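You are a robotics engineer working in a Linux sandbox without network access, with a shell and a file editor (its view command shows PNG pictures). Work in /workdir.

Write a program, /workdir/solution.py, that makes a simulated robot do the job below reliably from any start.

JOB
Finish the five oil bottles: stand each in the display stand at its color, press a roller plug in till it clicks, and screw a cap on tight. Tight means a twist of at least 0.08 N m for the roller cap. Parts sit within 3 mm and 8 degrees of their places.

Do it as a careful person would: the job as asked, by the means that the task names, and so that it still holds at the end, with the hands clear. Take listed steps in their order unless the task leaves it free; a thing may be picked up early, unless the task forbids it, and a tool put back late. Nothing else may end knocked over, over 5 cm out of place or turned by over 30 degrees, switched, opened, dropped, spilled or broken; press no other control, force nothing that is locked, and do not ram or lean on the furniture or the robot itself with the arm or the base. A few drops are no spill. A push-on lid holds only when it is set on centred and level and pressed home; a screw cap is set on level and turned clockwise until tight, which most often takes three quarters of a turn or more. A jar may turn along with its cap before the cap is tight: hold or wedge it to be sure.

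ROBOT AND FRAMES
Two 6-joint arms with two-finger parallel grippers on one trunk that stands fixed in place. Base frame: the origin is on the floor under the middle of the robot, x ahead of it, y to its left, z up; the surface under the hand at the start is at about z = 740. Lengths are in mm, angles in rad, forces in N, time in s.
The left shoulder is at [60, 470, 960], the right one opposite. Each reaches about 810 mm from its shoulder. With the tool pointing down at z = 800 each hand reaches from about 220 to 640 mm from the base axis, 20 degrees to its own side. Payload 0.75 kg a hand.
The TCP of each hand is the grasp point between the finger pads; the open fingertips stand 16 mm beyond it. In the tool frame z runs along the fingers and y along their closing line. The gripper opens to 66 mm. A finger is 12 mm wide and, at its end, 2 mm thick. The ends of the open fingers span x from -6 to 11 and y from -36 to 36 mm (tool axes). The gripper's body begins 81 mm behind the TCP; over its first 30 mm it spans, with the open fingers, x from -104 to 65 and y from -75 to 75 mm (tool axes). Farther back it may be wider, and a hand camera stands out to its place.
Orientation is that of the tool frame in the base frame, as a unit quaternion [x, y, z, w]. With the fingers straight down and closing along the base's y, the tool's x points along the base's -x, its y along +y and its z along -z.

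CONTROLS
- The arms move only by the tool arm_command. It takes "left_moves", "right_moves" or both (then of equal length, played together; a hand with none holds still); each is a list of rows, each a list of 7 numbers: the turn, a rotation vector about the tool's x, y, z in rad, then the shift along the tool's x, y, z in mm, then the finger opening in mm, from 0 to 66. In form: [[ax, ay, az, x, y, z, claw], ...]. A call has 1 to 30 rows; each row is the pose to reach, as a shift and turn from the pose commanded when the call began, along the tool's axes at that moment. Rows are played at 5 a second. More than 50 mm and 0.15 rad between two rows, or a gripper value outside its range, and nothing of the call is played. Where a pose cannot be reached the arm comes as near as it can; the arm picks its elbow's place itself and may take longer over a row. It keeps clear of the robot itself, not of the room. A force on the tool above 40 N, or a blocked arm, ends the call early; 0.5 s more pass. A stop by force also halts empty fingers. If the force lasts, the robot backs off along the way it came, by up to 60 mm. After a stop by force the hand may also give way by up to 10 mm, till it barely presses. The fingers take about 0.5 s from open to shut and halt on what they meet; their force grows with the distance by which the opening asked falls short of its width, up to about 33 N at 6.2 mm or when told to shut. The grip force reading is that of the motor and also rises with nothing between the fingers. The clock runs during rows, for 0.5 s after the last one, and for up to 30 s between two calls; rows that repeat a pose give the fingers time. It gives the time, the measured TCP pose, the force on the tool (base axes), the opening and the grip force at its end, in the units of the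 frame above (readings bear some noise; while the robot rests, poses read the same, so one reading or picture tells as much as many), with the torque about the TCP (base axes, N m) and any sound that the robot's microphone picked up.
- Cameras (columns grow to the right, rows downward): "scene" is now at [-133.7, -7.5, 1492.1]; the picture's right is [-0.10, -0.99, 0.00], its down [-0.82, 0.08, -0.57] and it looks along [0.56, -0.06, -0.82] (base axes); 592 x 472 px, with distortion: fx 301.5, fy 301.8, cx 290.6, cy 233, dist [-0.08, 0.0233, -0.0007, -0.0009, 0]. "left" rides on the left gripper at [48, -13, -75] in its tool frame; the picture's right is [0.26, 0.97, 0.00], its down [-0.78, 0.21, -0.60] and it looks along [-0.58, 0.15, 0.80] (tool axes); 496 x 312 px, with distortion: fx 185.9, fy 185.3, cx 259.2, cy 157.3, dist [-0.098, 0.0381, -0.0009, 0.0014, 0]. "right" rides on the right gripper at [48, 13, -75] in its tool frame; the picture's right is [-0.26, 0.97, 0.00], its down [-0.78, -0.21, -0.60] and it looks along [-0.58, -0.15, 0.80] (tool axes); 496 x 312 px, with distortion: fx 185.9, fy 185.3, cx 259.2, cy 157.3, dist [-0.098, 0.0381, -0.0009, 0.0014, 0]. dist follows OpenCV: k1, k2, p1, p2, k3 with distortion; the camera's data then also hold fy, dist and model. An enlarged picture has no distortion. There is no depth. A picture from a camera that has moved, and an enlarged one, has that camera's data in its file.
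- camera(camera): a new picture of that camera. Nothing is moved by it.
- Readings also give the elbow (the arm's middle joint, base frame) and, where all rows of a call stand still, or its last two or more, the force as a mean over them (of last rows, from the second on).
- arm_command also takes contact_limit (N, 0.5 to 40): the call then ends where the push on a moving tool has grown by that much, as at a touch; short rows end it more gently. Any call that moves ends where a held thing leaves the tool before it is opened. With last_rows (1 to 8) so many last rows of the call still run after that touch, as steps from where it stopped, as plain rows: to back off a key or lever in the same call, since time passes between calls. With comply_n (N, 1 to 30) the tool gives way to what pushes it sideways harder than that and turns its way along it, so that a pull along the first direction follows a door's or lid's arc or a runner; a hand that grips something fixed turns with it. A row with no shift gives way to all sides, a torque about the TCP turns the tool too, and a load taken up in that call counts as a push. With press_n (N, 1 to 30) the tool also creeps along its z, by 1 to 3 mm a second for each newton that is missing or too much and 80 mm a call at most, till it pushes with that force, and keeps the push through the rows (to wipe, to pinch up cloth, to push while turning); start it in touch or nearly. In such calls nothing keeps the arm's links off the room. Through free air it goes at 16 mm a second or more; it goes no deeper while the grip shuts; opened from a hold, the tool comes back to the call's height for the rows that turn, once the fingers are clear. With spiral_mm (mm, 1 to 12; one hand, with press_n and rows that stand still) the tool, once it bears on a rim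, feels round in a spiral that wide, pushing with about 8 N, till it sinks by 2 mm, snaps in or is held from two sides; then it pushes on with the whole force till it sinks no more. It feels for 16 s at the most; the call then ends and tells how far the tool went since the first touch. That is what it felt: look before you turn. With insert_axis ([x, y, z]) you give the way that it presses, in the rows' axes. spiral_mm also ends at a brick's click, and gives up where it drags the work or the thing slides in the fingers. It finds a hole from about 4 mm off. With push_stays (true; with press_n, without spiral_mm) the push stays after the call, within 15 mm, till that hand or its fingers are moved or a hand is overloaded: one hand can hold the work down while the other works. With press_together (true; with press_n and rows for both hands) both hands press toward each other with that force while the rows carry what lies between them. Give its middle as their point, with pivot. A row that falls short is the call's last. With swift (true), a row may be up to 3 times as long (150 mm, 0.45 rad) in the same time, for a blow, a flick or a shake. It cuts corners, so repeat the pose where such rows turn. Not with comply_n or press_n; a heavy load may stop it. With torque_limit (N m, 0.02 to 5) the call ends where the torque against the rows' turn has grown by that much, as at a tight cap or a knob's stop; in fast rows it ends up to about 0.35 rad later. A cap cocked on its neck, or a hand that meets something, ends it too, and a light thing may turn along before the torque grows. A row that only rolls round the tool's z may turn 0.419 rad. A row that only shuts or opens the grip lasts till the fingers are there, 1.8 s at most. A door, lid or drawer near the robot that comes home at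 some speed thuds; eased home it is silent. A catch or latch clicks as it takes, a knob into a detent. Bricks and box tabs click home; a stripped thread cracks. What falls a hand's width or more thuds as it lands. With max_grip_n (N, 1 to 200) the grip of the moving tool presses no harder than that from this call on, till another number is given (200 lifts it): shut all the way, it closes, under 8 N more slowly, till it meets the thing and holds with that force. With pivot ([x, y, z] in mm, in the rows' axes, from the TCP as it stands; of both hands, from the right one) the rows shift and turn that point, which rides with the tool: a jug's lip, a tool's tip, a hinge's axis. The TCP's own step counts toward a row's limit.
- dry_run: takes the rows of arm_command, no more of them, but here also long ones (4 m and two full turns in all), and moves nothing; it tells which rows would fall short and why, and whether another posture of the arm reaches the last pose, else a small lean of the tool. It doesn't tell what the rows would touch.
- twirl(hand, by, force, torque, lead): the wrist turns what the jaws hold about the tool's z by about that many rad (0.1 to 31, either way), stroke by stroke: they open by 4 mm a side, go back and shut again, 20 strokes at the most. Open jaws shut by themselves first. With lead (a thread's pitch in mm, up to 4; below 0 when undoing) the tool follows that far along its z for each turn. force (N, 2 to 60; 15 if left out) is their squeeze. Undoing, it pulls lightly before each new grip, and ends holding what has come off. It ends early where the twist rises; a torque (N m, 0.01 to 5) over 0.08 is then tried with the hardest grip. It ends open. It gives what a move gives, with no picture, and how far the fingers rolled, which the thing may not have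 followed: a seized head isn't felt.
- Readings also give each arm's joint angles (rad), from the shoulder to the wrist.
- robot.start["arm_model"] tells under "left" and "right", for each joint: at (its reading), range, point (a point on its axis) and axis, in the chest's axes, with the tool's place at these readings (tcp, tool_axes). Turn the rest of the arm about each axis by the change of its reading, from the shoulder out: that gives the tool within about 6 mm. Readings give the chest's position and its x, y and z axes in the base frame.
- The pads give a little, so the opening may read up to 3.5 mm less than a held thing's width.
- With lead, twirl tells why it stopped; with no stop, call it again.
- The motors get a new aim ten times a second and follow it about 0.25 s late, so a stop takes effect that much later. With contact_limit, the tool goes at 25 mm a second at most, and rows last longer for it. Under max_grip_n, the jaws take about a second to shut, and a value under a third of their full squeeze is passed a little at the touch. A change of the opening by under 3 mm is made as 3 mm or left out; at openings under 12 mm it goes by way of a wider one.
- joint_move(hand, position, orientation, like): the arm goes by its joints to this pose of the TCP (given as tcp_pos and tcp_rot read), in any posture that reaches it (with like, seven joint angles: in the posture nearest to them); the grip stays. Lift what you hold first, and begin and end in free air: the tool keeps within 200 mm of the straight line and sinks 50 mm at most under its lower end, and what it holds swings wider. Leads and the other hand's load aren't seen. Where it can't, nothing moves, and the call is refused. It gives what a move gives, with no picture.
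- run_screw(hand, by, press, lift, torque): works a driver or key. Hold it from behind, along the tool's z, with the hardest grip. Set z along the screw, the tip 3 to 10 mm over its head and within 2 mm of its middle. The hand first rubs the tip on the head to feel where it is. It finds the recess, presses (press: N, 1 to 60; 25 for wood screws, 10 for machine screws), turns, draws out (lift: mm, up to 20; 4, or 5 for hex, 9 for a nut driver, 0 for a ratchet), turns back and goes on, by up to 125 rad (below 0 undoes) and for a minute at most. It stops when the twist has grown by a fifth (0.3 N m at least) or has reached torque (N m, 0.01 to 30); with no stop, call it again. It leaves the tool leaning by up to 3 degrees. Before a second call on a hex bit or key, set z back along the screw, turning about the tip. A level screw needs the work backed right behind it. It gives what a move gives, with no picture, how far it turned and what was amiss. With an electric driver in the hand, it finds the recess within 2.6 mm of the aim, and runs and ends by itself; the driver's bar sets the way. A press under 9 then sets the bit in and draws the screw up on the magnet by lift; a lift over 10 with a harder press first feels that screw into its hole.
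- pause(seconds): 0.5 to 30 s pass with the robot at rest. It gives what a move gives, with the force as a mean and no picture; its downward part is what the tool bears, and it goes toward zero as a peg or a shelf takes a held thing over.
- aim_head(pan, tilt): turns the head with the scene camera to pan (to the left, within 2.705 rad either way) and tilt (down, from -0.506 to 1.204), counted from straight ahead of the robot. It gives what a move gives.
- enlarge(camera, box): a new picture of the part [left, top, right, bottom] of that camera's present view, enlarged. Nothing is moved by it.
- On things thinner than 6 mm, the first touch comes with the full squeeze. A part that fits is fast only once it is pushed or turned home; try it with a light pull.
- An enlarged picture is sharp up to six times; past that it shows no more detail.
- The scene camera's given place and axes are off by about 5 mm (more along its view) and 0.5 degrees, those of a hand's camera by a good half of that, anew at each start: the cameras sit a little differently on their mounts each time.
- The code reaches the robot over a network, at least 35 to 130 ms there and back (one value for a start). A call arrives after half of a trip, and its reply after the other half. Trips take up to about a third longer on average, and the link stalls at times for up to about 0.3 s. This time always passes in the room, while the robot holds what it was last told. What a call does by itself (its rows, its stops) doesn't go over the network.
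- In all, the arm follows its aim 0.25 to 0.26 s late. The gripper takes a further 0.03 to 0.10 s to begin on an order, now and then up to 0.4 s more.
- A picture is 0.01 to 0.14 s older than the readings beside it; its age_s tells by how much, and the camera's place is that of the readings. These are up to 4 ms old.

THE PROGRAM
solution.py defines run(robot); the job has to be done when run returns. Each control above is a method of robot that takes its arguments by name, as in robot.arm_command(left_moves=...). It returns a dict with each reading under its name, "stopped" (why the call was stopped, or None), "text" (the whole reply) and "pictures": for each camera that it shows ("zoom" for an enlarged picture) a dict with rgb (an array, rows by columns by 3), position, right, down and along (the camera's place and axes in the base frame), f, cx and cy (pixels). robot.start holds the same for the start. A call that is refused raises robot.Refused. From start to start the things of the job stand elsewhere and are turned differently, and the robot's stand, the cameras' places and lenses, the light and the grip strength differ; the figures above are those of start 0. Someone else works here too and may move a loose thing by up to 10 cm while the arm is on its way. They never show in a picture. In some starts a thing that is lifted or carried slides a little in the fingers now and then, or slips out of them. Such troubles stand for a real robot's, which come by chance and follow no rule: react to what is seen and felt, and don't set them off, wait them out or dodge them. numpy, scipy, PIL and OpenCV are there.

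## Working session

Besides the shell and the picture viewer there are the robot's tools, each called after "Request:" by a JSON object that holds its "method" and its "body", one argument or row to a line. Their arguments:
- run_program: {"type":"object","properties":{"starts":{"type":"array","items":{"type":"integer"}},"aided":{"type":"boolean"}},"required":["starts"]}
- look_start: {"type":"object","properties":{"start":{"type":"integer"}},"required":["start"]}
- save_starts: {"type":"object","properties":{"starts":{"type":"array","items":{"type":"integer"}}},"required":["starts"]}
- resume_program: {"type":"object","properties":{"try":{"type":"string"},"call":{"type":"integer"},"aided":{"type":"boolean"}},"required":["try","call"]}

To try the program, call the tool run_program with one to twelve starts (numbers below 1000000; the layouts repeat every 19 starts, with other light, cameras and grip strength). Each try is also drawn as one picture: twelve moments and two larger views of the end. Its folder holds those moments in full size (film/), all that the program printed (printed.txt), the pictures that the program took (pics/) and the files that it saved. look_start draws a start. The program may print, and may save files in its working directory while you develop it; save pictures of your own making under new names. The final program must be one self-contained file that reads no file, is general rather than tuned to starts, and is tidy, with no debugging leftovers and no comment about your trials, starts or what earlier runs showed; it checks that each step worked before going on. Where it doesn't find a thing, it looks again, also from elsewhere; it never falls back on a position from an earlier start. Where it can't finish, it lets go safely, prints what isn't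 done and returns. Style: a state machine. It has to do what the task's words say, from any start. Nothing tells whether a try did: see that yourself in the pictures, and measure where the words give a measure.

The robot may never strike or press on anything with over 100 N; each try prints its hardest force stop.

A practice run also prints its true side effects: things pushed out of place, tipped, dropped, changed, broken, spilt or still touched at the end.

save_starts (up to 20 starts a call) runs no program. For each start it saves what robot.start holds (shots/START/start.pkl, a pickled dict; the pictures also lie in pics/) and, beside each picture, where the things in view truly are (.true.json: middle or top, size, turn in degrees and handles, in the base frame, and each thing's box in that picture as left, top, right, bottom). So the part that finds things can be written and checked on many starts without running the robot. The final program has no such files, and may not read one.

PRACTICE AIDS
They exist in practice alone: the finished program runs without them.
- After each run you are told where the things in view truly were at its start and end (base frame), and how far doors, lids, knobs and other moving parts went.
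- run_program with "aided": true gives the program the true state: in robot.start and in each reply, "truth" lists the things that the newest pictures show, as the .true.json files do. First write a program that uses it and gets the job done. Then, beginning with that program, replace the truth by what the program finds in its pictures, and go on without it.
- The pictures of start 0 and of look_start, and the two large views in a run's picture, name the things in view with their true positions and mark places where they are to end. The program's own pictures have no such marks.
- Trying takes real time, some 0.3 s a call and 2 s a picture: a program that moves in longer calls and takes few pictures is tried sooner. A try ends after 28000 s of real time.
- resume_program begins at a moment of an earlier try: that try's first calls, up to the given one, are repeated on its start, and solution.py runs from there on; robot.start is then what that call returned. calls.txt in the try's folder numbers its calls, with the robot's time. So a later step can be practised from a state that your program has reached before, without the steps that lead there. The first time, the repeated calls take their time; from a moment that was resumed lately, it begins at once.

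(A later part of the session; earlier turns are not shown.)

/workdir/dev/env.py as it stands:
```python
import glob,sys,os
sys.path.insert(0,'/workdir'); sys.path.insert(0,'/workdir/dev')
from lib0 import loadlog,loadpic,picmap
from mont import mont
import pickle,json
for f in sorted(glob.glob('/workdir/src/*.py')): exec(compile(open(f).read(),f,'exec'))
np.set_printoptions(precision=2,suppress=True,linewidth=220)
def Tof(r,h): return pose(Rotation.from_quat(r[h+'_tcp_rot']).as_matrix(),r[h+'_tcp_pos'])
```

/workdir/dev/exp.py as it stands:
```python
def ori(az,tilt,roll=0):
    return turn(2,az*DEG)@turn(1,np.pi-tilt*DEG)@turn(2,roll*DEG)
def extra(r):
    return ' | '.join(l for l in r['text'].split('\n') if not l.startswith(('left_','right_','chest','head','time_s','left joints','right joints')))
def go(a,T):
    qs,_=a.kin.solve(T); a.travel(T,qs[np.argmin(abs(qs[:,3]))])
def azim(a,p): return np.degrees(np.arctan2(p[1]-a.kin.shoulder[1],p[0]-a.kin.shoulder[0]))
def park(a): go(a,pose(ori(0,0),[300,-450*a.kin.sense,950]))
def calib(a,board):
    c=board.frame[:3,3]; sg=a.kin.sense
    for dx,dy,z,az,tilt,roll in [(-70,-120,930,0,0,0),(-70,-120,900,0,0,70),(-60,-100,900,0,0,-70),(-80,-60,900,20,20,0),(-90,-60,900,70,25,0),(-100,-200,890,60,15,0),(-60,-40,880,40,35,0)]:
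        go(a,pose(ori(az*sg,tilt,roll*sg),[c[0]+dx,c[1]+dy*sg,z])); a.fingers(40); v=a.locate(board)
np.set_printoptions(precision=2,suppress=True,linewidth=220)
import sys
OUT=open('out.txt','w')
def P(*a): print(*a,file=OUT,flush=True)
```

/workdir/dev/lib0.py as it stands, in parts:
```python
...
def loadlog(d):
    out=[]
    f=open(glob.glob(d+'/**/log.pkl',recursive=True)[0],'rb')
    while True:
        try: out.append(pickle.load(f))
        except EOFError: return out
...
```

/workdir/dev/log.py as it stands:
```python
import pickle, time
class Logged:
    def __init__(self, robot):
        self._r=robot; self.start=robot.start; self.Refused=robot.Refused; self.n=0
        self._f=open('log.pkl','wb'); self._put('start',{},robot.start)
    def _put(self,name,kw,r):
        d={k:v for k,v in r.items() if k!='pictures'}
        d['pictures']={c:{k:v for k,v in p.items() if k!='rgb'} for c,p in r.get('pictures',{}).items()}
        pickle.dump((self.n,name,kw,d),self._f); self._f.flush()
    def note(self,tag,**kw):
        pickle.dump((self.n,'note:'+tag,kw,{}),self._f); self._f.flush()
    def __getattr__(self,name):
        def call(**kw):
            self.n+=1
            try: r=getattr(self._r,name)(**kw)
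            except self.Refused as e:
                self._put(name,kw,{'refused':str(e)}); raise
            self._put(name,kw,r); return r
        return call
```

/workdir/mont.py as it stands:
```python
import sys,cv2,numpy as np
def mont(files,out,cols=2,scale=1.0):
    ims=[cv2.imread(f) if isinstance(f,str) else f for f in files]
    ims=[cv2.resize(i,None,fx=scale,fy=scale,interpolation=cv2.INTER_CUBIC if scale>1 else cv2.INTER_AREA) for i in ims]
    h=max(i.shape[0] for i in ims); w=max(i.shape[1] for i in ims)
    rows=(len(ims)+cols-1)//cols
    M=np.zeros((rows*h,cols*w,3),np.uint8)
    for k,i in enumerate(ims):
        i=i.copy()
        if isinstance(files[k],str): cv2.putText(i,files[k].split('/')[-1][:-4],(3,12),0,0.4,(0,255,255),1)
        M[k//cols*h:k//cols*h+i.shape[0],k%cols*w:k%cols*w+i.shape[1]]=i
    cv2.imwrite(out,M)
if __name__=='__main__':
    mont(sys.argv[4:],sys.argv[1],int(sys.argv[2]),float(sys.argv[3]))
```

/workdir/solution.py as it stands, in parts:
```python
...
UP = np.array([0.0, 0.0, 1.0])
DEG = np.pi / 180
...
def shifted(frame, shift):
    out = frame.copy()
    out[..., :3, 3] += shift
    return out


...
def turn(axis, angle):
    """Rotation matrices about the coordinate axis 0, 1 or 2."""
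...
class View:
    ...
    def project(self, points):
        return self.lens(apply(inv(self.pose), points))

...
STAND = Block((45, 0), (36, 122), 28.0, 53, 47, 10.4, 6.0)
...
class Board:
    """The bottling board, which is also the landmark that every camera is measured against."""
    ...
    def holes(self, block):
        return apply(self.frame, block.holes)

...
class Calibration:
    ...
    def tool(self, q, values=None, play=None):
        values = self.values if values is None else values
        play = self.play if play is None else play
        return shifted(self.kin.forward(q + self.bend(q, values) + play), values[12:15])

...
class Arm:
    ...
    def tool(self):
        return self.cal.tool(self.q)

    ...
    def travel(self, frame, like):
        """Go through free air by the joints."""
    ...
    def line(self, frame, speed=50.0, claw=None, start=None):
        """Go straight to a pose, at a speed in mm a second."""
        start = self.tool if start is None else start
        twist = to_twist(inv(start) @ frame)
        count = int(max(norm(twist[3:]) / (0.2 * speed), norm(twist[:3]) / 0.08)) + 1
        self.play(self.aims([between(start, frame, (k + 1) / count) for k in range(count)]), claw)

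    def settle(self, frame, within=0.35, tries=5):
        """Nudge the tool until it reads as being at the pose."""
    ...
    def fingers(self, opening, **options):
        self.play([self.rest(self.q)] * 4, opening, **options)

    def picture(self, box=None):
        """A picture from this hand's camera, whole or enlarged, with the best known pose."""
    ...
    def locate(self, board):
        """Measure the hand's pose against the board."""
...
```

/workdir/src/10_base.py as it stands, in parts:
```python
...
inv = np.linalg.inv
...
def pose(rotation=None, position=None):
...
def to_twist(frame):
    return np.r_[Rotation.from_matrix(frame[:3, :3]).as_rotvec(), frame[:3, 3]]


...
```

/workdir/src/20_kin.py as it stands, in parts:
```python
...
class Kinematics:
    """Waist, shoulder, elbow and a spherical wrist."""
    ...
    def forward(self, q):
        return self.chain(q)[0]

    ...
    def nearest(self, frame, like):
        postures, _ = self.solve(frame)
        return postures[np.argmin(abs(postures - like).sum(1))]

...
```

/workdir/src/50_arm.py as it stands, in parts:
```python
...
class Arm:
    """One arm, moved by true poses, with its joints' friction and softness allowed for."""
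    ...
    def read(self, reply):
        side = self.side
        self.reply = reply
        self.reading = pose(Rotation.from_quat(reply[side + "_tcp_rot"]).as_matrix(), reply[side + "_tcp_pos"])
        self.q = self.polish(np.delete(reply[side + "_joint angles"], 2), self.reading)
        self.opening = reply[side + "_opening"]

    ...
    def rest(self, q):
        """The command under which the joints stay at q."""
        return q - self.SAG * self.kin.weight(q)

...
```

View /tmp/m.png

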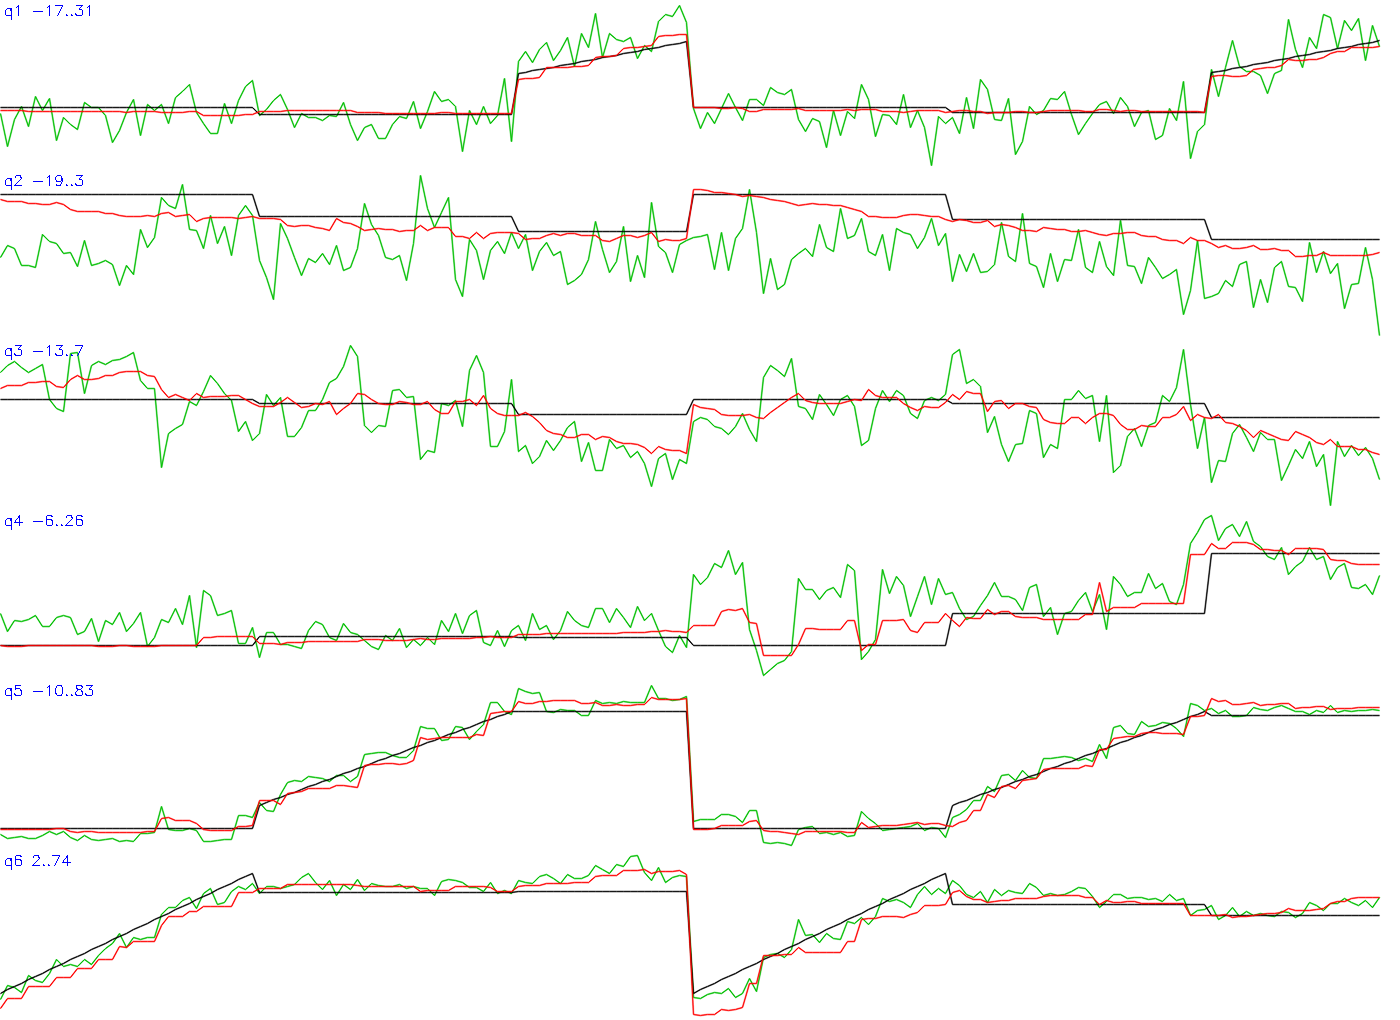

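```bash
cd /workdir; cat > /tmp/a.py <<'E'
exec(open('/workdir/dev/env.py').read())
E={}
for d in ('004_start1','004_start20','004_start3'):
  L=loadlog('/workdir/runs/'+d); D=[]
  for h in ('right','left'):
    a=Arm.__new__(Arm); a.side=h; a.kin=Kinematics(L[0][3]['arm_model'][h],L[0][3]['chest position']); a.read(L[0][3])
    for n,name,kw,r in L:
      if name=='joint_move' and kw['hand']==h:
        Tc=pose(Rotation.from_quat(kw['orientation']).as_matrix(),kw['position']); q0=a.q; a.read(r)
        qc=a.kin.nearest(Tc,a.q); aim=a.rest(a.q)+a.FRICTION*np.sign(a.q-q0)
        D.append((Tc,a.kin.forward(aim)))
  E[d]=np.array([to_twist(inv(x)@y) for x,y in D])*[1e3,1e3,1e3,1,1,1]
A,B,C=E.values()
print(np.c_[A,B[:,:3],C][:14].round(1)); print(A.std(0),(A-B).std(0),(A-C).std(0))
E
python3 /tmp/a.py
```

```text
[[ 6.3 -2.5 -1.6 -0.3  0.1 -0.9 -0.2 -6.9  1.5 -3.6 -2.8 -2.1  0.2  0.7 -0. ]
 [ 0.4  1.9  0.4 -0.7  0.2 -0.8 -0.1 -2.5  0.3 -0.2 -2.9  0.4 -1.   1.2 -1.1]
 [-2.9  3.4 -1.1 -0.5  0.6  0.3 -2.6  0.7  0.6 -0.7  4.7  6.8  0.5  0.1  0.4]
 [-0.9 -1.8  1.5 -1.3  0.7 -1.4 -3.5 -0.2  0.5 -9.6  1.5  3.3 -1.6  0.7 -2.1]
 [ 2.6 -1.8  2.   0.1  0.6  0.3 -1.1  1.6  5.3 -1.5  1.3  3.5  0.5  0.8  0.7]
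 [ 0.6  2.3  2.8  0.2  0.5  0.1 -1.3 -0.9 -1.1 -1.8 -1.3 -3.7 -0.4 -0.1 -1.1]
 [-1.1 -1.2  5.6 -0.2 -0.5 -0.2  2.6 -1.   1.9 -1.2 -0.3 -1.7 -0.8  0.1 -1.2]
 [ 3.4  2.3 -0.9 -0.3 -0.3  0.2  0.2  3.5 -2.3  5.6  2.2  6.6  0.1 -1.2  0.3]
 [ 2.4 -0.8 -3.  -0.1  0.2 -1.4  1.9 -3.  -1.2  4.5 -4.2 -1.4 -0.6  0.5 -1.9]
 [-3.5  1.8  4.5 -0.4  0.3 -0.1  3.1  0.5  1.3  0.5  3.  -0.3  0.6 -0.   0. ]
 [-2.4  0.9  3.5  0.6 -0.3 -0.7  1.3  2.3  1.5  5.4  1.4  1.4  1.   0.2 -1.7]
 [ 7.2 -0.3  1.9  0.  -1.9  1.5  0.1  2.2  0.4 17.7 33.6 -0.4  6.9 -5.1 18.1]
 [-0.5  5.1  0.2 -0.2  0.5 -0.2 -2.9 -0.3  0.7  3.8  2.5  2.8 -0.3  0.2 -0.2]
 [-1.   4.6 -0.7  1.3 -0.2  1.2  1.6  4.2  2.5  2.2  7.4  1.2  1.6 -0.4  1.4]]
[4.53 6.11 3.36 2.54 1.06 2.2 ] [3.58 2.46 3.18 0.39 0.65 0.39] [5.05 8.67 4.27 2.61 1.11 3.23]
```

```bash
cd /workdir; python3 - <<'E'
import pickle,base64
open('dev/cal1.py','w').write("import base64\nCAL=pickle.loads(base64.b64decode(%r))\n"%base64.b64encode(open('runs/006_start1/cal.pkl','rb').read()).decode()+'''
def setup(robot):
    L,R=Arm(robot,'left'),Arm(robot,'right')
    for a in (L,R): a.cal.values,a.cal.spread,a.cal.nominal_mount,a.cal.sightings=CAL[a.side]
    return L,R
def tr(robot,key,cam='scene'):
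    P([(t['name'][:10],t['centre'],t['yaw'],t['tilt']) for t in robot.camera(camera=cam)['truth'] if any(k in t['name'] for k in key) and (t['centre'][2]>785 or 'stand' in t['name'])])
def mv(a,T,speed=30,settle=False):
    a.line(T,speed)
    if settle: a.settle(T,.6)
    P('line',a.tool[:3,3]-T[:3,3],a.reply[a.side+'_wrist_force'],extra(a.reply))
def lying(c,yaw,L):
    u=turn(2,(yaw-90)*DEG)[:,0]; return pose(np.c_[-UP,np.cross(u,-UP),u],np.array(c)-u*L/2)
def grasp(th,s,dep): return pose(ori(0,th),[0,0,s])@pose(None,[-2.5,0,-dep])
def nudge(a,d,n=1,claw=None,**o):
    if claw is not None: a.claw=claw
    d=a.commanded[:3,:3].T@np.array(d,float)
    r=a.robot.arm_command(**{a.side+'_moves':[[0,0,0,*(d*(k+1)/n).tolist(),a.claw] for k in range(n)]},**o); a.read(r); a.commanded=a.commanded@pose(None,d)
    return r
''')
E
cat > dev/e5.py <<'E'
def run(robot):
    robot=Logged(robot); L,R=setup(robot)
    board=Board(pose(None,[437,-10,749]))
    m=abs(board.points[:,2]-777)<.1; board.points[m]+=[4,-2,0]
    G=grasp(55,14.5,13)
    for c,yaw,k,off in (([397,-116,756.2],-97,1,[0,0,0]),([370,-64,756.2],-65,2,[1,-1,0])):
        g=lying(c,yaw,23)@G
        go(R,shifted(g,[0,0,130])); R.fingers(30); mv(R,shifted(g,[0,0,25])); v=R.locate(board); P(v.matches,v.share)
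        u=v.project(c); R.picture([u[0]-45,u[1]-28,u[0]+45,u[1]+28])
        mv(R,g,20,True); R.fingers(0); P(R.opening); mv(R,shifted(g,[0,0,130]))
        h=board.holes(STAND)[k]+[4,-2,0]; h[2]=826
        g=pose(turn(2,azim(R,h)*DEG),h+off)@G
        go(R,shifted(g,[0,0,50])); mv(R,shifted(g,[0,0,5])); t=R.tool; v=R.locate(board); P(v.matches,v.share,R.tool[:3,3]-t[:3,3],R.q)
        R.settle(shifted(g,[0,0,4]),.6)
        u=v.project(h+[0,0,8]); box=[u[0]-65,u[1]-41,u[0]+65,u[1]+41]; R.picture(box); P(R.tool[:3,3]-g[:3,3])
        for i in range(12):
            r=nudge(R,[0,0,-3]); P(i,R.tool[:3,3]-g[:3,3],r['right_wrist_force'],extra(r))
            if i in (5,11): R.picture(box)
        if k==1:
          for f in (8,15,22,30):
            r=nudge(R,[0,0,0],15,press_n=f,insert_axis=(R.tool[:3,:3].T@-UP).tolist()); P(f,R.tool[:3,3]-g[:3,3],r['right_wrist_force'],extra(r))
            R.picture(box)
            if 'click' in r['text']: break
        R.fingers(28); R.picture(box); nudge(R,[0,0,60],6); go(R,shifted(g,[-50,-100,70])); tr(robot,['plug','bottle','stand'])
    robot.enlarge(camera='scene',box=[255,150,355,230])
    robot.pause(seconds=.5)
E
cat src/*.py dev/log.py dev/exp.py dev/cal1.py dev/e5.py > solution.py
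cat > show.sh <<'E'
#!/bin/bash
cd /workdir; d=$(ls -d runs/* | tail -1); cat $d/out.txt; tail -1 $d/calls.txt; python3 mont.py /tmp/m.png ${1:-4} ${2:-0.8} $d/pics/*zoom.png
E
chmod +x show.sh
```

```text
(no output)
```

Request:
{"method": "resume_program", "body": {
  "try": "runs/006_start1",
  "call": 133,
  "aided": true
}}

```text
start 1: the program crashed; ended at 200 s after 0 calls; force stops 0; side effects: none; picture: runs/010_start1/film.png
truly, at the start (base frame, mm): lavender blend bottle middle [308.0, 154.0, 783.0], turned 16.0 degrees; mint blend bottle middle [405.0, 263.0, 783.0], turned 121.0 degrees; rose blend bottle middle [380.0, 6.0, 783.0], turned -163.0 degrees; lemon blend bottle middle [331.0, 240.0, 783.0], turned -94.0 degrees; juniper blend bottle middle [410.0, 189.0, 783.0], turned 103.0 degrees; roller plug middle [370.0, -64.0, 756.0], turned -65.0 degrees; roller cap middle [426.0, -158.0, 759.0], turned -6.0 degrees; roller plug middle [397.0, -116.0, 756.0], turned -97.0 degrees; roller cap middle [437.0, -235.0, 765.0], turned 0.0 degrees; roller plug middle [327.0, -191.0, 756.0], turned -21.0 degrees; roller cap middle [437.0, -285.0, 765.0], turned 0.0 degrees; roller plug middle [406.0, -210.0, 756.0], turned 88.0 degrees; roller cap middle [529.0, -192.0, 759.0], turned -27.0 degrees; roller plug middle [352.0, -345.0, 747.0], turned -125.0 degrees; roller cap middle [594.0, -251.0, 750.0], turned 88.0 degrees; display stand middle [482.0, -10.0, 763.0], turned -90.0 degrees
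truly, at the end (base frame, mm): lavender blend bottle middle [308.0, 154.0, 783.0], turned 16.0 degrees; mint blend bottle middle [494.0, 35.0, 791.0], turned 106.0 degrees; rose blend bottle middle [494.0, -12.0, 791.0], turned -154.0 degrees; lemon blend bottle middle [495.0, -59.0, 791.0], turned -105.0 degrees; juniper blend bottle middle [410.0, 189.0, 783.0], turned 103.0 degrees; roller plug middle [370.0, -64.0, 756.0], turned -65.0 degrees; roller cap middle [426.0, -158.0, 759.0], turned -6.0 degrees; roller plug middle [397.0, -116.0, 756.0], turned -97.0 degrees; roller cap middle [437.0, -235.0, 765.0], turned 0.0 degrees; roller plug middle [327.0, -191.0, 756.0], turned -21.0 degrees; roller cap middle [437.0, -285.0, 765.0], turned 0.0 degrees; roller plug middle [406.0, -210.0, 756.0], turned 88.0 degrees; roller cap middle [529.0, -192.0, 759.0], turned -27.0 degrees; roller plug middle [352.0, -345.0, 747.0], turned -125.0 degrees; roller cap middle [594.0, -251.0, 750.0], turned 88.0 degrees
Traceback (most recent call last):
  File "solution.py", line 606, in run
    robot=Logged(robot); L,R=setup(robot)
                             ~~~~~^^^^^^^
  File "solution.py", line 588, in setup
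    L,R=Arm(robot,'left'),Arm(robot,'right')
        ~~~^^^^^^^^^^^^^^
  File "solution.py", line 410, in __init__
    self.cal = Calibration(self.kin, inv(self.reading) @ View(robot.start["pictures"][side]).given)
                                                              ~~~~~~~~~~~~~~~~~~~~~~~^^^^^^
KeyError: 'left'
```

```bash
/workdir/show.sh
```

```text
133 200.1 s pause[ WARN:0@0.007] global loadsave.cpp:275 findDecoder imread_('runs/010_start1/pics/*zoom.png'): can't open/read file: check file path/integrity
Traceback (most recent call last):
  File "/workdir/mont.py", line 14, in <module>
    mont(sys.argv[4:],sys.argv[1],int(sys.argv[2]),float(sys.argv[3]))
    ~~~~^^^^^^^^^^^^^^^^^^^^^^^^^^^^^^^^^^^^^^^^^^^^^^^^^^^^^^^^^^^^^^
  File "/workdir/mont.py", line 4, in mont
    ims=[cv2.resize(i,None,fx=scale,fy=scale,interpolation=cv2.INTER_CUBIC if scale>1 else cv2.INTER_AREA) for i in ims]
         ~~~~~~~~~~^^^^^^^^^^^^^^^^^^^^^^^^^^^^^^^^^^^^^^^^^^^^^^^^^^^^^^^^^^^^^^^^^^^^^^^^^^^^^^^^^^^^^^^
cv2.error: OpenCV(4.12.0) /io/opencv/modules/imgproc/src/resize.cpp:4208: error: (-215:Assertion failed) !ssize.empty() in function 'resize'
```

View /tmp/m.png

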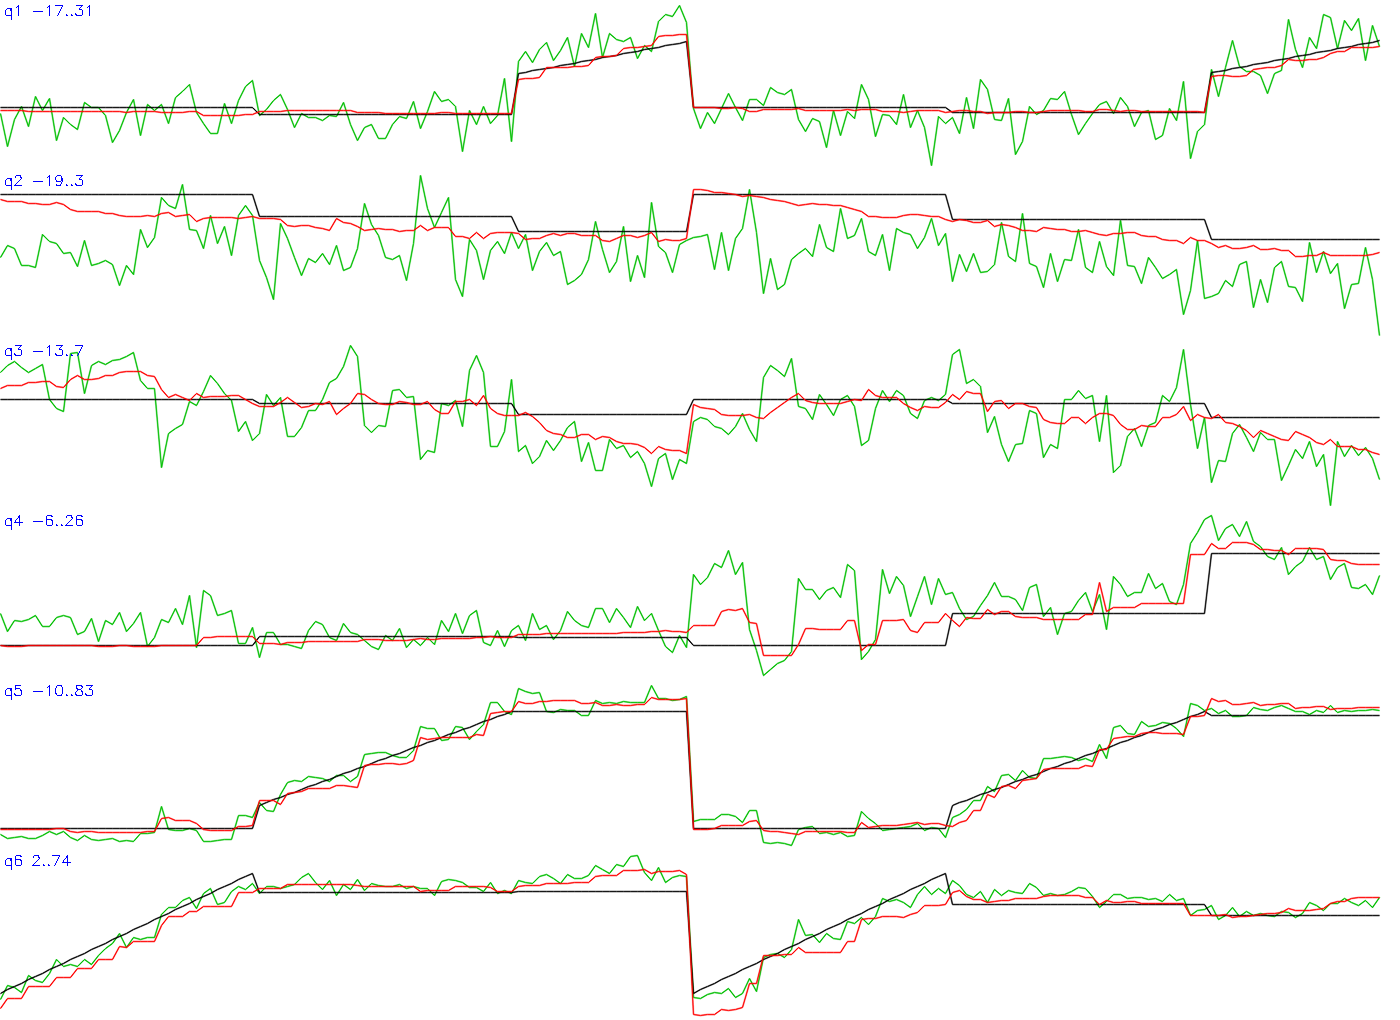

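```bash
cd /workdir; sed -i 's/View(robot.start\["pictures"\]\[side\]).given/View(robot.camera(camera=side)["pictures"][side]).given/' src/50_arm.py; cat src/*.py dev/log.py dev/exp.py dev/cal1.py dev/e5.py > solution.py
```

```text
(no output)
```

Request:
{"method": "resume_program", "body": {
  "try": "runs/006_start1",
  "call": 133,
  "aided": true
}}

```text
start 1: the program crashed; ended at 226 s after 16 calls; force stops 0; side effects: roller plug1 is still touched; picture: runs/011_start1/film.png
truly, at the start (base frame, mm): lavender blend bottle middle [308.0, 154.0, 783.0], turned 16.0 degrees; mint blend bottle middle [405.0, 263.0, 783.0], turned 121.0 degrees; rose blend bottle middle [380.0, 6.0, 783.0], turned -163.0 degrees; lemon blend bottle middle [331.0, 240.0, 783.0], turned -94.0 degrees; juniper blend bottle middle [410.0, 189.0, 783.0], turned 103.0 degrees; roller plug middle [370.0, -64.0, 756.0], turned -65.0 degrees; roller cap middle [426.0, -158.0, 759.0], turned -6.0 degrees; roller plug middle [397.0, -116.0, 756.0], turned -97.0 degrees; roller cap middle [437.0, -235.0, 765.0], turned 0.0 degrees; roller plug middle [327.0, -191.0, 756.0], turned -21.0 degrees; roller cap middle [437.0, -285.0, 765.0], turned 0.0 degrees; roller plug middle [406.0, -210.0, 756.0], turned 88.0 degrees; roller cap middle [529.0, -192.0, 759.0], turned -27.0 degrees; roller plug middle [352.0, -345.0, 747.0], turned -125.0 degrees; roller cap middle [594.0, -251.0, 750.0], turned 88.0 degrees; display stand middle [482.0, -10.0, 763.0], turned -90.0 degrees
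truly, at the end (base frame, mm): lavender blend bottle middle [308.0, 154.0, 783.0], turned 16.0 degrees; mint blend bottle middle [494.0, 35.0, 791.0], turned 106.0 degrees; rose blend bottle middle [494.0, -12.0, 791.0], turned -154.0 degrees; lemon blend bottle middle [495.0, -59.0, 791.0], turned -105.0 degrees; juniper blend bottle middle [410.0, 189.0, 783.0], turned 103.0 degrees; roller plug middle [370.0, -64.0, 756.0], turned -65.0 degrees; roller cap middle [426.0, -158.0, 759.0], turned -6.0 degrees; roller plug middle [398.0, -116.0, 888.0], turned -99.0 degrees; roller cap middle [437.0, -235.0, 765.0], turned 0.0 degrees; roller plug middle [327.0, -191.0, 756.0], turned -21.0 degrees; roller cap middle [437.0, -285.0, 765.0], turned 0.0 degrees; roller plug middle [406.0, -210.0, 756.0], turned 88.0 degrees; roller cap middle [529.0, -192.0, 759.0], turned -27.0 degrees; roller plug middle [352.0, -345.0, 747.0], turned -125.0 degrees; bottling board middle [437.0, -10.0, 752.0], turned -90.0 degrees; display stand middle [486.0, -12.0, 763.0], turned -90.0 degrees
Traceback (most recent call last):
  File "solution.py", line 617, in run
    go(R,shifted(g,[0,0,50])); mv(R,shifted(g,[0,0,5])); t=R.tool; v=R.locate(board); P(v.matches,v.share,R.tool[:3,3]-t[:3,3],R.q)
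    ~~^^^^^^^^^^^^^^^^^^^^^^^
  File "solution.py", line 573, in go
    qs,_=a.kin.solve(T); a.travel(T,qs[np.argmin(abs(qs[:,3]))])
                         ~~~~~~~~^^^^^^^^^^^^^^^^^^^^^^^^^^^^^^^
  File "solution.py", line 445, in travel
    raise Trouble(f"a move was refused: {refusal}") from None
<run_path>.Trouble: a move was refused: it found no way there; nothing moved
```

```bash
/workdir/show.sh
```

```text
line [-0.54 -1.31  0.79] [-1.7, -3.9, -0.5] 
129 0.6386138613861386
line [-0.79 -0.86 -0.24] [0.4, 1.4, -1.9] 
13.3
line [ 1.09 -0.7   0.59] [3.6, 6.8, 0.8] 
148 226.3 s arm_command
```

```bash
cd /workdir; python3 - <<'E'
s=open('dev/exp.py').read()
s=s.replace("a.travel(T,qs[np.argmin(abs(qs[:,3]))])","""q=qs[np.argmin(abs(qs[:,3]))]; q0=a.q
    zs=[a.kin.forward(q0+(q-q0)*t)[2,3] for t in np.linspace(0,1,9)]
    if min(zs)<min(zs[0],zs[-1])-25:
        for t in (.33,.66):
            m=q0+(q-q0)*t; F=a.kin.forward(m); F[2,3]=max(F[2,3],min(zs[0],zs[-1])); a.travel(F,m)
    a.travel(T,q)""")
open('dev/exp.py','w').write(s)
E
cat src/*.py dev/log.py dev/exp.py dev/cal1.py dev/e5.py > solution.py
```

```text
(no output)
```

Request:
{"method": "resume_program", "body": {
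  "try": "runs/006_start1",
  "call": 133,
  "aided": true
}}

```text
start 1: the program crashed; ended at 229 s after 18 calls; force stops 0; side effects: roller plug1 is still touched; roller plug1 does not stay where it was left; picture: runs/012_start1/film.png
truly, at the start (base frame, mm): lavender blend bottle middle [308.0, 154.0, 783.0], turned 16.0 degrees; mint blend bottle middle [405.0, 263.0, 783.0], turned 121.0 degrees; rose blend bottle middle [380.0, 6.0, 783.0], turned -163.0 degrees; lemon blend bottle middle [331.0, 240.0, 783.0], turned -94.0 degrees; juniper blend bottle middle [410.0, 189.0, 783.0], turned 103.0 degrees; roller plug middle [370.0, -64.0, 756.0], turned -65.0 degrees; roller cap middle [426.0, -158.0, 759.0], turned -6.0 degrees; roller plug middle [397.0, -116.0, 756.0], turned -97.0 degrees; roller cap middle [437.0, -235.0, 765.0], turned 0.0 degrees; roller plug middle [327.0, -191.0, 756.0], turned -21.0 degrees; roller cap middle [437.0, -285.0, 765.0], turned 0.0 degrees; roller plug middle [406.0, -210.0, 756.0], turned 88.0 degrees; roller cap middle [529.0, -192.0, 759.0], turned -27.0 degrees; roller plug middle [352.0, -345.0, 747.0], turned -125.0 degrees; roller cap middle [594.0, -251.0, 750.0], turned 88.0 degrees; display stand middle [482.0, -10.0, 763.0], turned -90.0 degrees
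truly, at the end (base frame, mm): lavender blend bottle middle [308.0, 154.0, 783.0], turned 16.0 degrees; mint blend bottle middle [494.0, 35.0, 791.0], turned 106.0 degrees; rose blend bottle middle [494.0, -12.0, 791.0], turned -154.0 degrees; lemon blend bottle middle [495.0, -59.0, 791.0], turned -105.0 degrees; juniper blend bottle middle [410.0, 189.0, 783.0], turned 103.0 degrees; roller plug middle [370.0, -64.0, 756.0], turned -65.0 degrees; roller cap middle [426.0, -158.0, 759.0], turned -6.0 degrees; roller plug middle [436.0, -57.0, 885.0], turned 172.0 degrees; roller cap middle [437.0, -235.0, 765.0], turned 0.0 degrees; roller plug middle [327.0, -191.0, 756.0], turned -21.0 degrees; roller cap middle [437.0, -285.0, 765.0], turned 0.0 degrees; roller plug middle [406.0, -210.0, 756.0], turned 88.0 degrees; roller cap middle [529.0, -192.0, 759.0], turned -27.0 degrees; roller plug middle [352.0, -345.0, 747.0], turned -125.0 degrees; roller cap middle [594.0, -251.0, 750.0], turned 88.0 degrees; display stand middle [486.0, -12.0, 763.0], turned -90.0 degrees
Traceback (most recent call last):
  File "solution.py", line 622, in run
    go(R,shifted(g,[0,0,50])); mv(R,shifted(g,[0,0,5])); t=R.tool; v=R.locate(board); P(v.matches,v.share,R.tool[:3,3]-t[:3,3],R.q)
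    ~~^^^^^^^^^^^^^^^^^^^^^^^
  File "solution.py", line 578, in go
    a.travel(T,q)
    ~~~~~~~~^^^^^
  File "solution.py", line 445, in travel
    raise Trouble(f"a move was refused: {refusal}") from None
<run_path>.Trouble: a move was refused: it found no way there; nothing moved
```

```bash
/workdir/show.sh
```

```text
line [-0.45 -0.9   0.1 ] [0.4, 0.0, -1.1] 
129 0.6386138613861386
line [-0.14  0.83 -0.36] [1.0, 1.6, -3.8] 
13.3
line [1.15 0.3  0.63] [3.2, 3.7, -0.5] 
150 228.8 s joint_move
```

```bash
cd /workdir && ls -la . src dev runs && wc -l src/* dev/* && cat src/10_base.py src/20_kin.py
```

```text
.:
total 144
drwxr-xr-x  8 agent agent   4096 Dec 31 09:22 .
drwxr-xr-x 22 root  root    4096 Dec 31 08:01 ..
drwxr-xr-x  2 agent agent   4096 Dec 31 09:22 dev
-rw-r--r--  1 agent agent    584 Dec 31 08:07 dump.py
-rw-r--r--  1 agent agent    746 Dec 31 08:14 mont.py
drwxr-xr-x  2 agent agent   4096 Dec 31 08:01 pics
drwxr-xr-x 15 agent agent   4096 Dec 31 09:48 runs
drwxr-xr-x 21 agent agent   4096 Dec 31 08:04 shots
-rwxr-xr-x  1 agent agent    155 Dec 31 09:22 show.sh
-rw-r--r--  1 agent agent 101261 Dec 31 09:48 solution.py
drwxr-xr-x  2 agent agent   4096 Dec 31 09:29 src
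drwxr-xr-x  3 agent agent   4096 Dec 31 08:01 start0

dev:
total 140
drwxr-xr-x 2 agent agent  4096 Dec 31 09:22 .
drwxr-xr-x 8 agent agent  4096 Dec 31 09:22 ..
-rw-r--r-- 1 agent agent  1211 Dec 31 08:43 a_loc.py
-rw-r--r-- 1 agent agent  1644 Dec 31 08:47 b_bundle.py
-rw-r--r-- 1 agent agent  1502 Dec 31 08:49 c_err.py
-rw-r--r-- 1 agent agent 72536 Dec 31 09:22 cal1.py
-rw-r--r-- 1 agent agent  2037 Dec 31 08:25 e1.py
-rw-r--r-- 1 agent agent  1927 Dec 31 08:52 e2.py
-rw-r--r-- 1 agent agent  1856 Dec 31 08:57 e3.py
-rw-r--r-- 1 agent agent   522 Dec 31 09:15 e4.py
-rw-r--r-- 1 agent agent  1598 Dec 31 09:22 e5.py
-rw-r--r-- 1 agent agent   405 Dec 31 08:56 env.py
-rw-r--r-- 1 agent agent  1223 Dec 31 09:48 exp.py
-rw-r--r-- 1 agent agent  1177 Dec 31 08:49 kin0.py
-rw-r--r-- 1 agent agent  1957 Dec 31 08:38 lib0.py
-rw-r--r-- 1 agent agent   864 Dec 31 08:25 log.py
-rw-r--r-- 1 agent agent  4887 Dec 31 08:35 track0.py

runs:
total 60
drwxr-xr-x 15 agent agent 4096 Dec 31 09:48 .
drwxr-xr-x  8 agent agent 4096 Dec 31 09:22 ..
drwxr-xr-x  3 agent agent 4096 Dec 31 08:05 002_start1
drwxr-xr-x  4 agent agent 4096 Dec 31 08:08 003_start1
drwxr-xr-x  4 agent agent 4096 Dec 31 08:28 004_start1
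drwxr-xr-x  4 agent agent 4096 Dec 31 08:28 004_start20
drwxr-xr-x  4 agent agent 4096 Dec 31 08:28 004_start3
drwxr-xr-x  4 agent agent 4096 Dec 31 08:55 005_start1
drwxr-xr-x  4 agent agent 4096 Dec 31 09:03 006_start1
drwxr-xr-x  4 agent agent 4096 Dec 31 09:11 007_start1
drwxr-xr-x  4 agent agent 4096 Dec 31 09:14 008_start1
drwxr-xr-x  4 agent agent 4096 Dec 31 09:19 009_start1
drwxr-xr-x  3 agent agent 4096 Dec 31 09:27 010_start1
drwxr-xr-x  4 agent agent 4096 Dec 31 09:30 011_start1
drwxr-xr-x  4 agent agent 4096 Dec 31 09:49 012_start1

src:
total 40
drwxr-xr-x 2 agent agent  4096 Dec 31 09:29 .
drwxr-xr-x 8 agent agent  4096 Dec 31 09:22 ..
-rw-r--r-- 1 agent agent  2004 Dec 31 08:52 10_base.py
-rw-r--r-- 1 agent agent  3476 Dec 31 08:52 20_kin.py
-rw-r--r-- 1 agent agent  3307 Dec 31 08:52 30_view.py
-rw-r--r-- 1 agent agent  5494 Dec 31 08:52 40_board.py
-rw-r--r-- 1 agent agent 10759 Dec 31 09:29 50_arm.py
    81 src/10_base.py
    72 src/20_kin.py
    64 src/30_view.py
   109 src/40_board.py
   222 src/50_arm.py
    21 dev/a_loc.py
    33 dev/b_bundle.py
    24 dev/c_err.py
    21 dev/cal1.py
    31 dev/e1.py
    28 dev/e2.py
    30 dev/e3.py
    12 dev/e4.py
    26 dev/e5.py
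     8 dev/env.py
    21 dev/exp.py
    22 dev/kin0.py
    44 dev/lib0.py
    19 dev/log.py
    93 dev/track0.py
   981 total
"""Finish five roller bottles: stand them at their colours, plug them, cap them.

Lengths are in mm, angles in rad, poses are 4 x 4 matrices in the base frame.
"""
import itertools

import cv2
import numpy as np
from scipy.spatial.transform import Rotation

UP = np.array([0.0, 0.0, 1.0])
DEG = np.pi / 180
inv = np.linalg.inv
norm = np.linalg.norm


# ---------------------------------------------------------------- geometry

def pose(rotation=None, position=None):
    out = np.eye(4)
    if rotation is not None:
        out[:3, :3] = rotation
    if position is not None:
        out[:3, 3] = position
    return out


def to_pose(twist):
    return pose(Rotation.from_rotvec(twist[:3]).as_matrix(), twist[3:6])


def to_twist(frame):
    return np.r_[Rotation.from_matrix(frame[:3, :3]).as_rotvec(), frame[:3, 3]]


def shifted(frame, shift):
    out = frame.copy()
    out[..., :3, 3] += shift
    return out


def apply(frame, points):
    return np.asarray(points, float) @ frame[:3, :3].T + frame[:3, 3]


def unit(vector):
    return vector / np.maximum(norm(vector, axis=-1, keepdims=True), 1e-9)


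def wrap(angle):
    return (angle + np.pi) % (2 * np.pi) - np.pi


def turn(axis, angle):
    """Rotation matrices about the coordinate axis 0, 1 or 2."""
    angle = np.asarray(angle, float)
    i, j = (axis + 1) % 3, (axis + 2) % 3
    out = np.zeros(angle.shape + (3, 3))
    out[..., axis, axis] = 1
    out[..., i, i] = out[..., j, j] = np.cos(angle)
    out[..., j, i] = np.sin(angle)
    out[..., i, j] = -np.sin(angle)
    return out


def about(point, rotation):
    """The motion that turns about a point."""
    return pose(rotation, point - rotation @ point)


def between(start, end, share):
    twist = to_twist(inv(start) @ end)
    return start @ to_pose(twist * share)


def jacobian(function, x, steps):
    value = function(x)
    columns = [(function(x + step * axis) - value) / step for step, axis in zip(steps, np.eye(len(x)))]
    return value, np.stack(columns, -1)


# -------------------------------------------------------------- kinematics

class Kinematics:
    """Waist, shoulder, elbow and a spherical wrist."""

    UPPER_ARM = np.array([60.0, 0.0, 300.0])
    FOREARM = 300.0
    HAND = 199.5

    def __init__(self, model, chest):
        self.shoulder = np.add(chest, model["point"][1])
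        self.sense = np.sign(model["axis"][0][2])
        self.low, self.high = np.delete(np.array(model["range"]), 2, 0).T

    def chain(self, q):
        """The tool's pose, and a point and the axis of each joint."""
        waist = turn(2, self.sense * q[0])
        upper = waist @ turn(1, q[1])
        fore = upper @ turn(1, q[2])
        rolled = fore @ turn(2, self.sense * q[3])
        tool = rolled @ turn(1, q[4]) @ turn(2, self.sense * q[5])
        elbow = self.shoulder + upper @ self.UPPER_ARM
        wrist = elbow + fore[:, 2] * self.FOREARM
        points = np.array([self.shoulder, self.shoulder, elbow, wrist, wrist, wrist])
        axes = np.array([UP * self.sense, waist[:, 1], waist[:, 1],
                         fore[:, 2] * self.sense, rolled[:, 1], tool[:, 2] * self.sense])
        return pose(tool, wrist + tool[:, 2] * self.HAND), points, axes

    def forward(self, q):
        return self.chain(q)[0]

    def levers(self, q, point):
        """Joint torques in N m for each newton of a force at the point."""
        _, points, axes = self.chain(q)
        return np.cross(axes, point - points) / 1000

    def weight(self, q):
        """Joint torques in N m from the arm's own weight."""
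        tool, points, axes = self.chain(q)
        links = ((1, 8.8, 0.3 * points[1] + 0.7 * points[2]), (2, 6.9, (points[2] + points[3]) / 2),
                 (5, 8.8, points[3] + 90 * tool[:3, 2]))
        return sum(-load * np.cross(axes, centre - points)[:, 2] * (np.arange(6) <= last)
                   for last, load, centre in links) / 1000

    def solve(self, frames):
        """Both wrist postures for each pose, and the reach left over."""
        wrist = frames[..., :3, 3] - self.HAND * frames[..., :3, 2] - self.shoulder
        upper, span = norm(self.UPPER_ARM), norm(wrist, axis=-1)
        bend = np.arccos(np.clip((span ** 2 - upper ** 2 - self.FOREARM ** 2) / (2 * upper * self.FOREARM), -1, 1))
        crank = np.arctan2(self.UPPER_ARM[0], self.UPPER_ARM[2])
        waist = np.arctan2(wrist[..., 1], wrist[..., 0])
        shoulder = (np.arccos(wrist[..., 2] / span) - crank
                    - np.arctan2(self.FOREARM * np.sin(bend), upper + self.FOREARM * np.cos(bend)))
        elbow = bend + crank
        rest = np.swapaxes(turn(2, waist) @ turn(1, shoulder + elbow), -1, -2) @ frames[..., :3, :3]
        roll = np.arctan2(rest[..., 1, 2], rest[..., 0, 2])
        pitch = np.arccos(np.clip(rest[..., 2, 2], -1, 1))
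        spin = np.arctan2(rest[..., 2, 1], -rest[..., 2, 0])
        postures = [np.stack([self.sense * waist, shoulder, elbow, self.sense * wrap(roll + flip),
                              sign * pitch, self.sense * wrap(spin + flip)], -1)
                    for sign, flip in ((1, 0), (-1, np.pi))]
        return np.stack(postures, -2), upper + self.FOREARM - span

    def nearest(self, frame, like):
        postures, _ = self.solve(frame)
        return postures[np.argmin(abs(postures - like).sum(1))]

    def slack(self, q):
        """How far the nearest joint is from the end of its range."""
        return np.minimum(q - self.low, self.high - q).min(-1)
```

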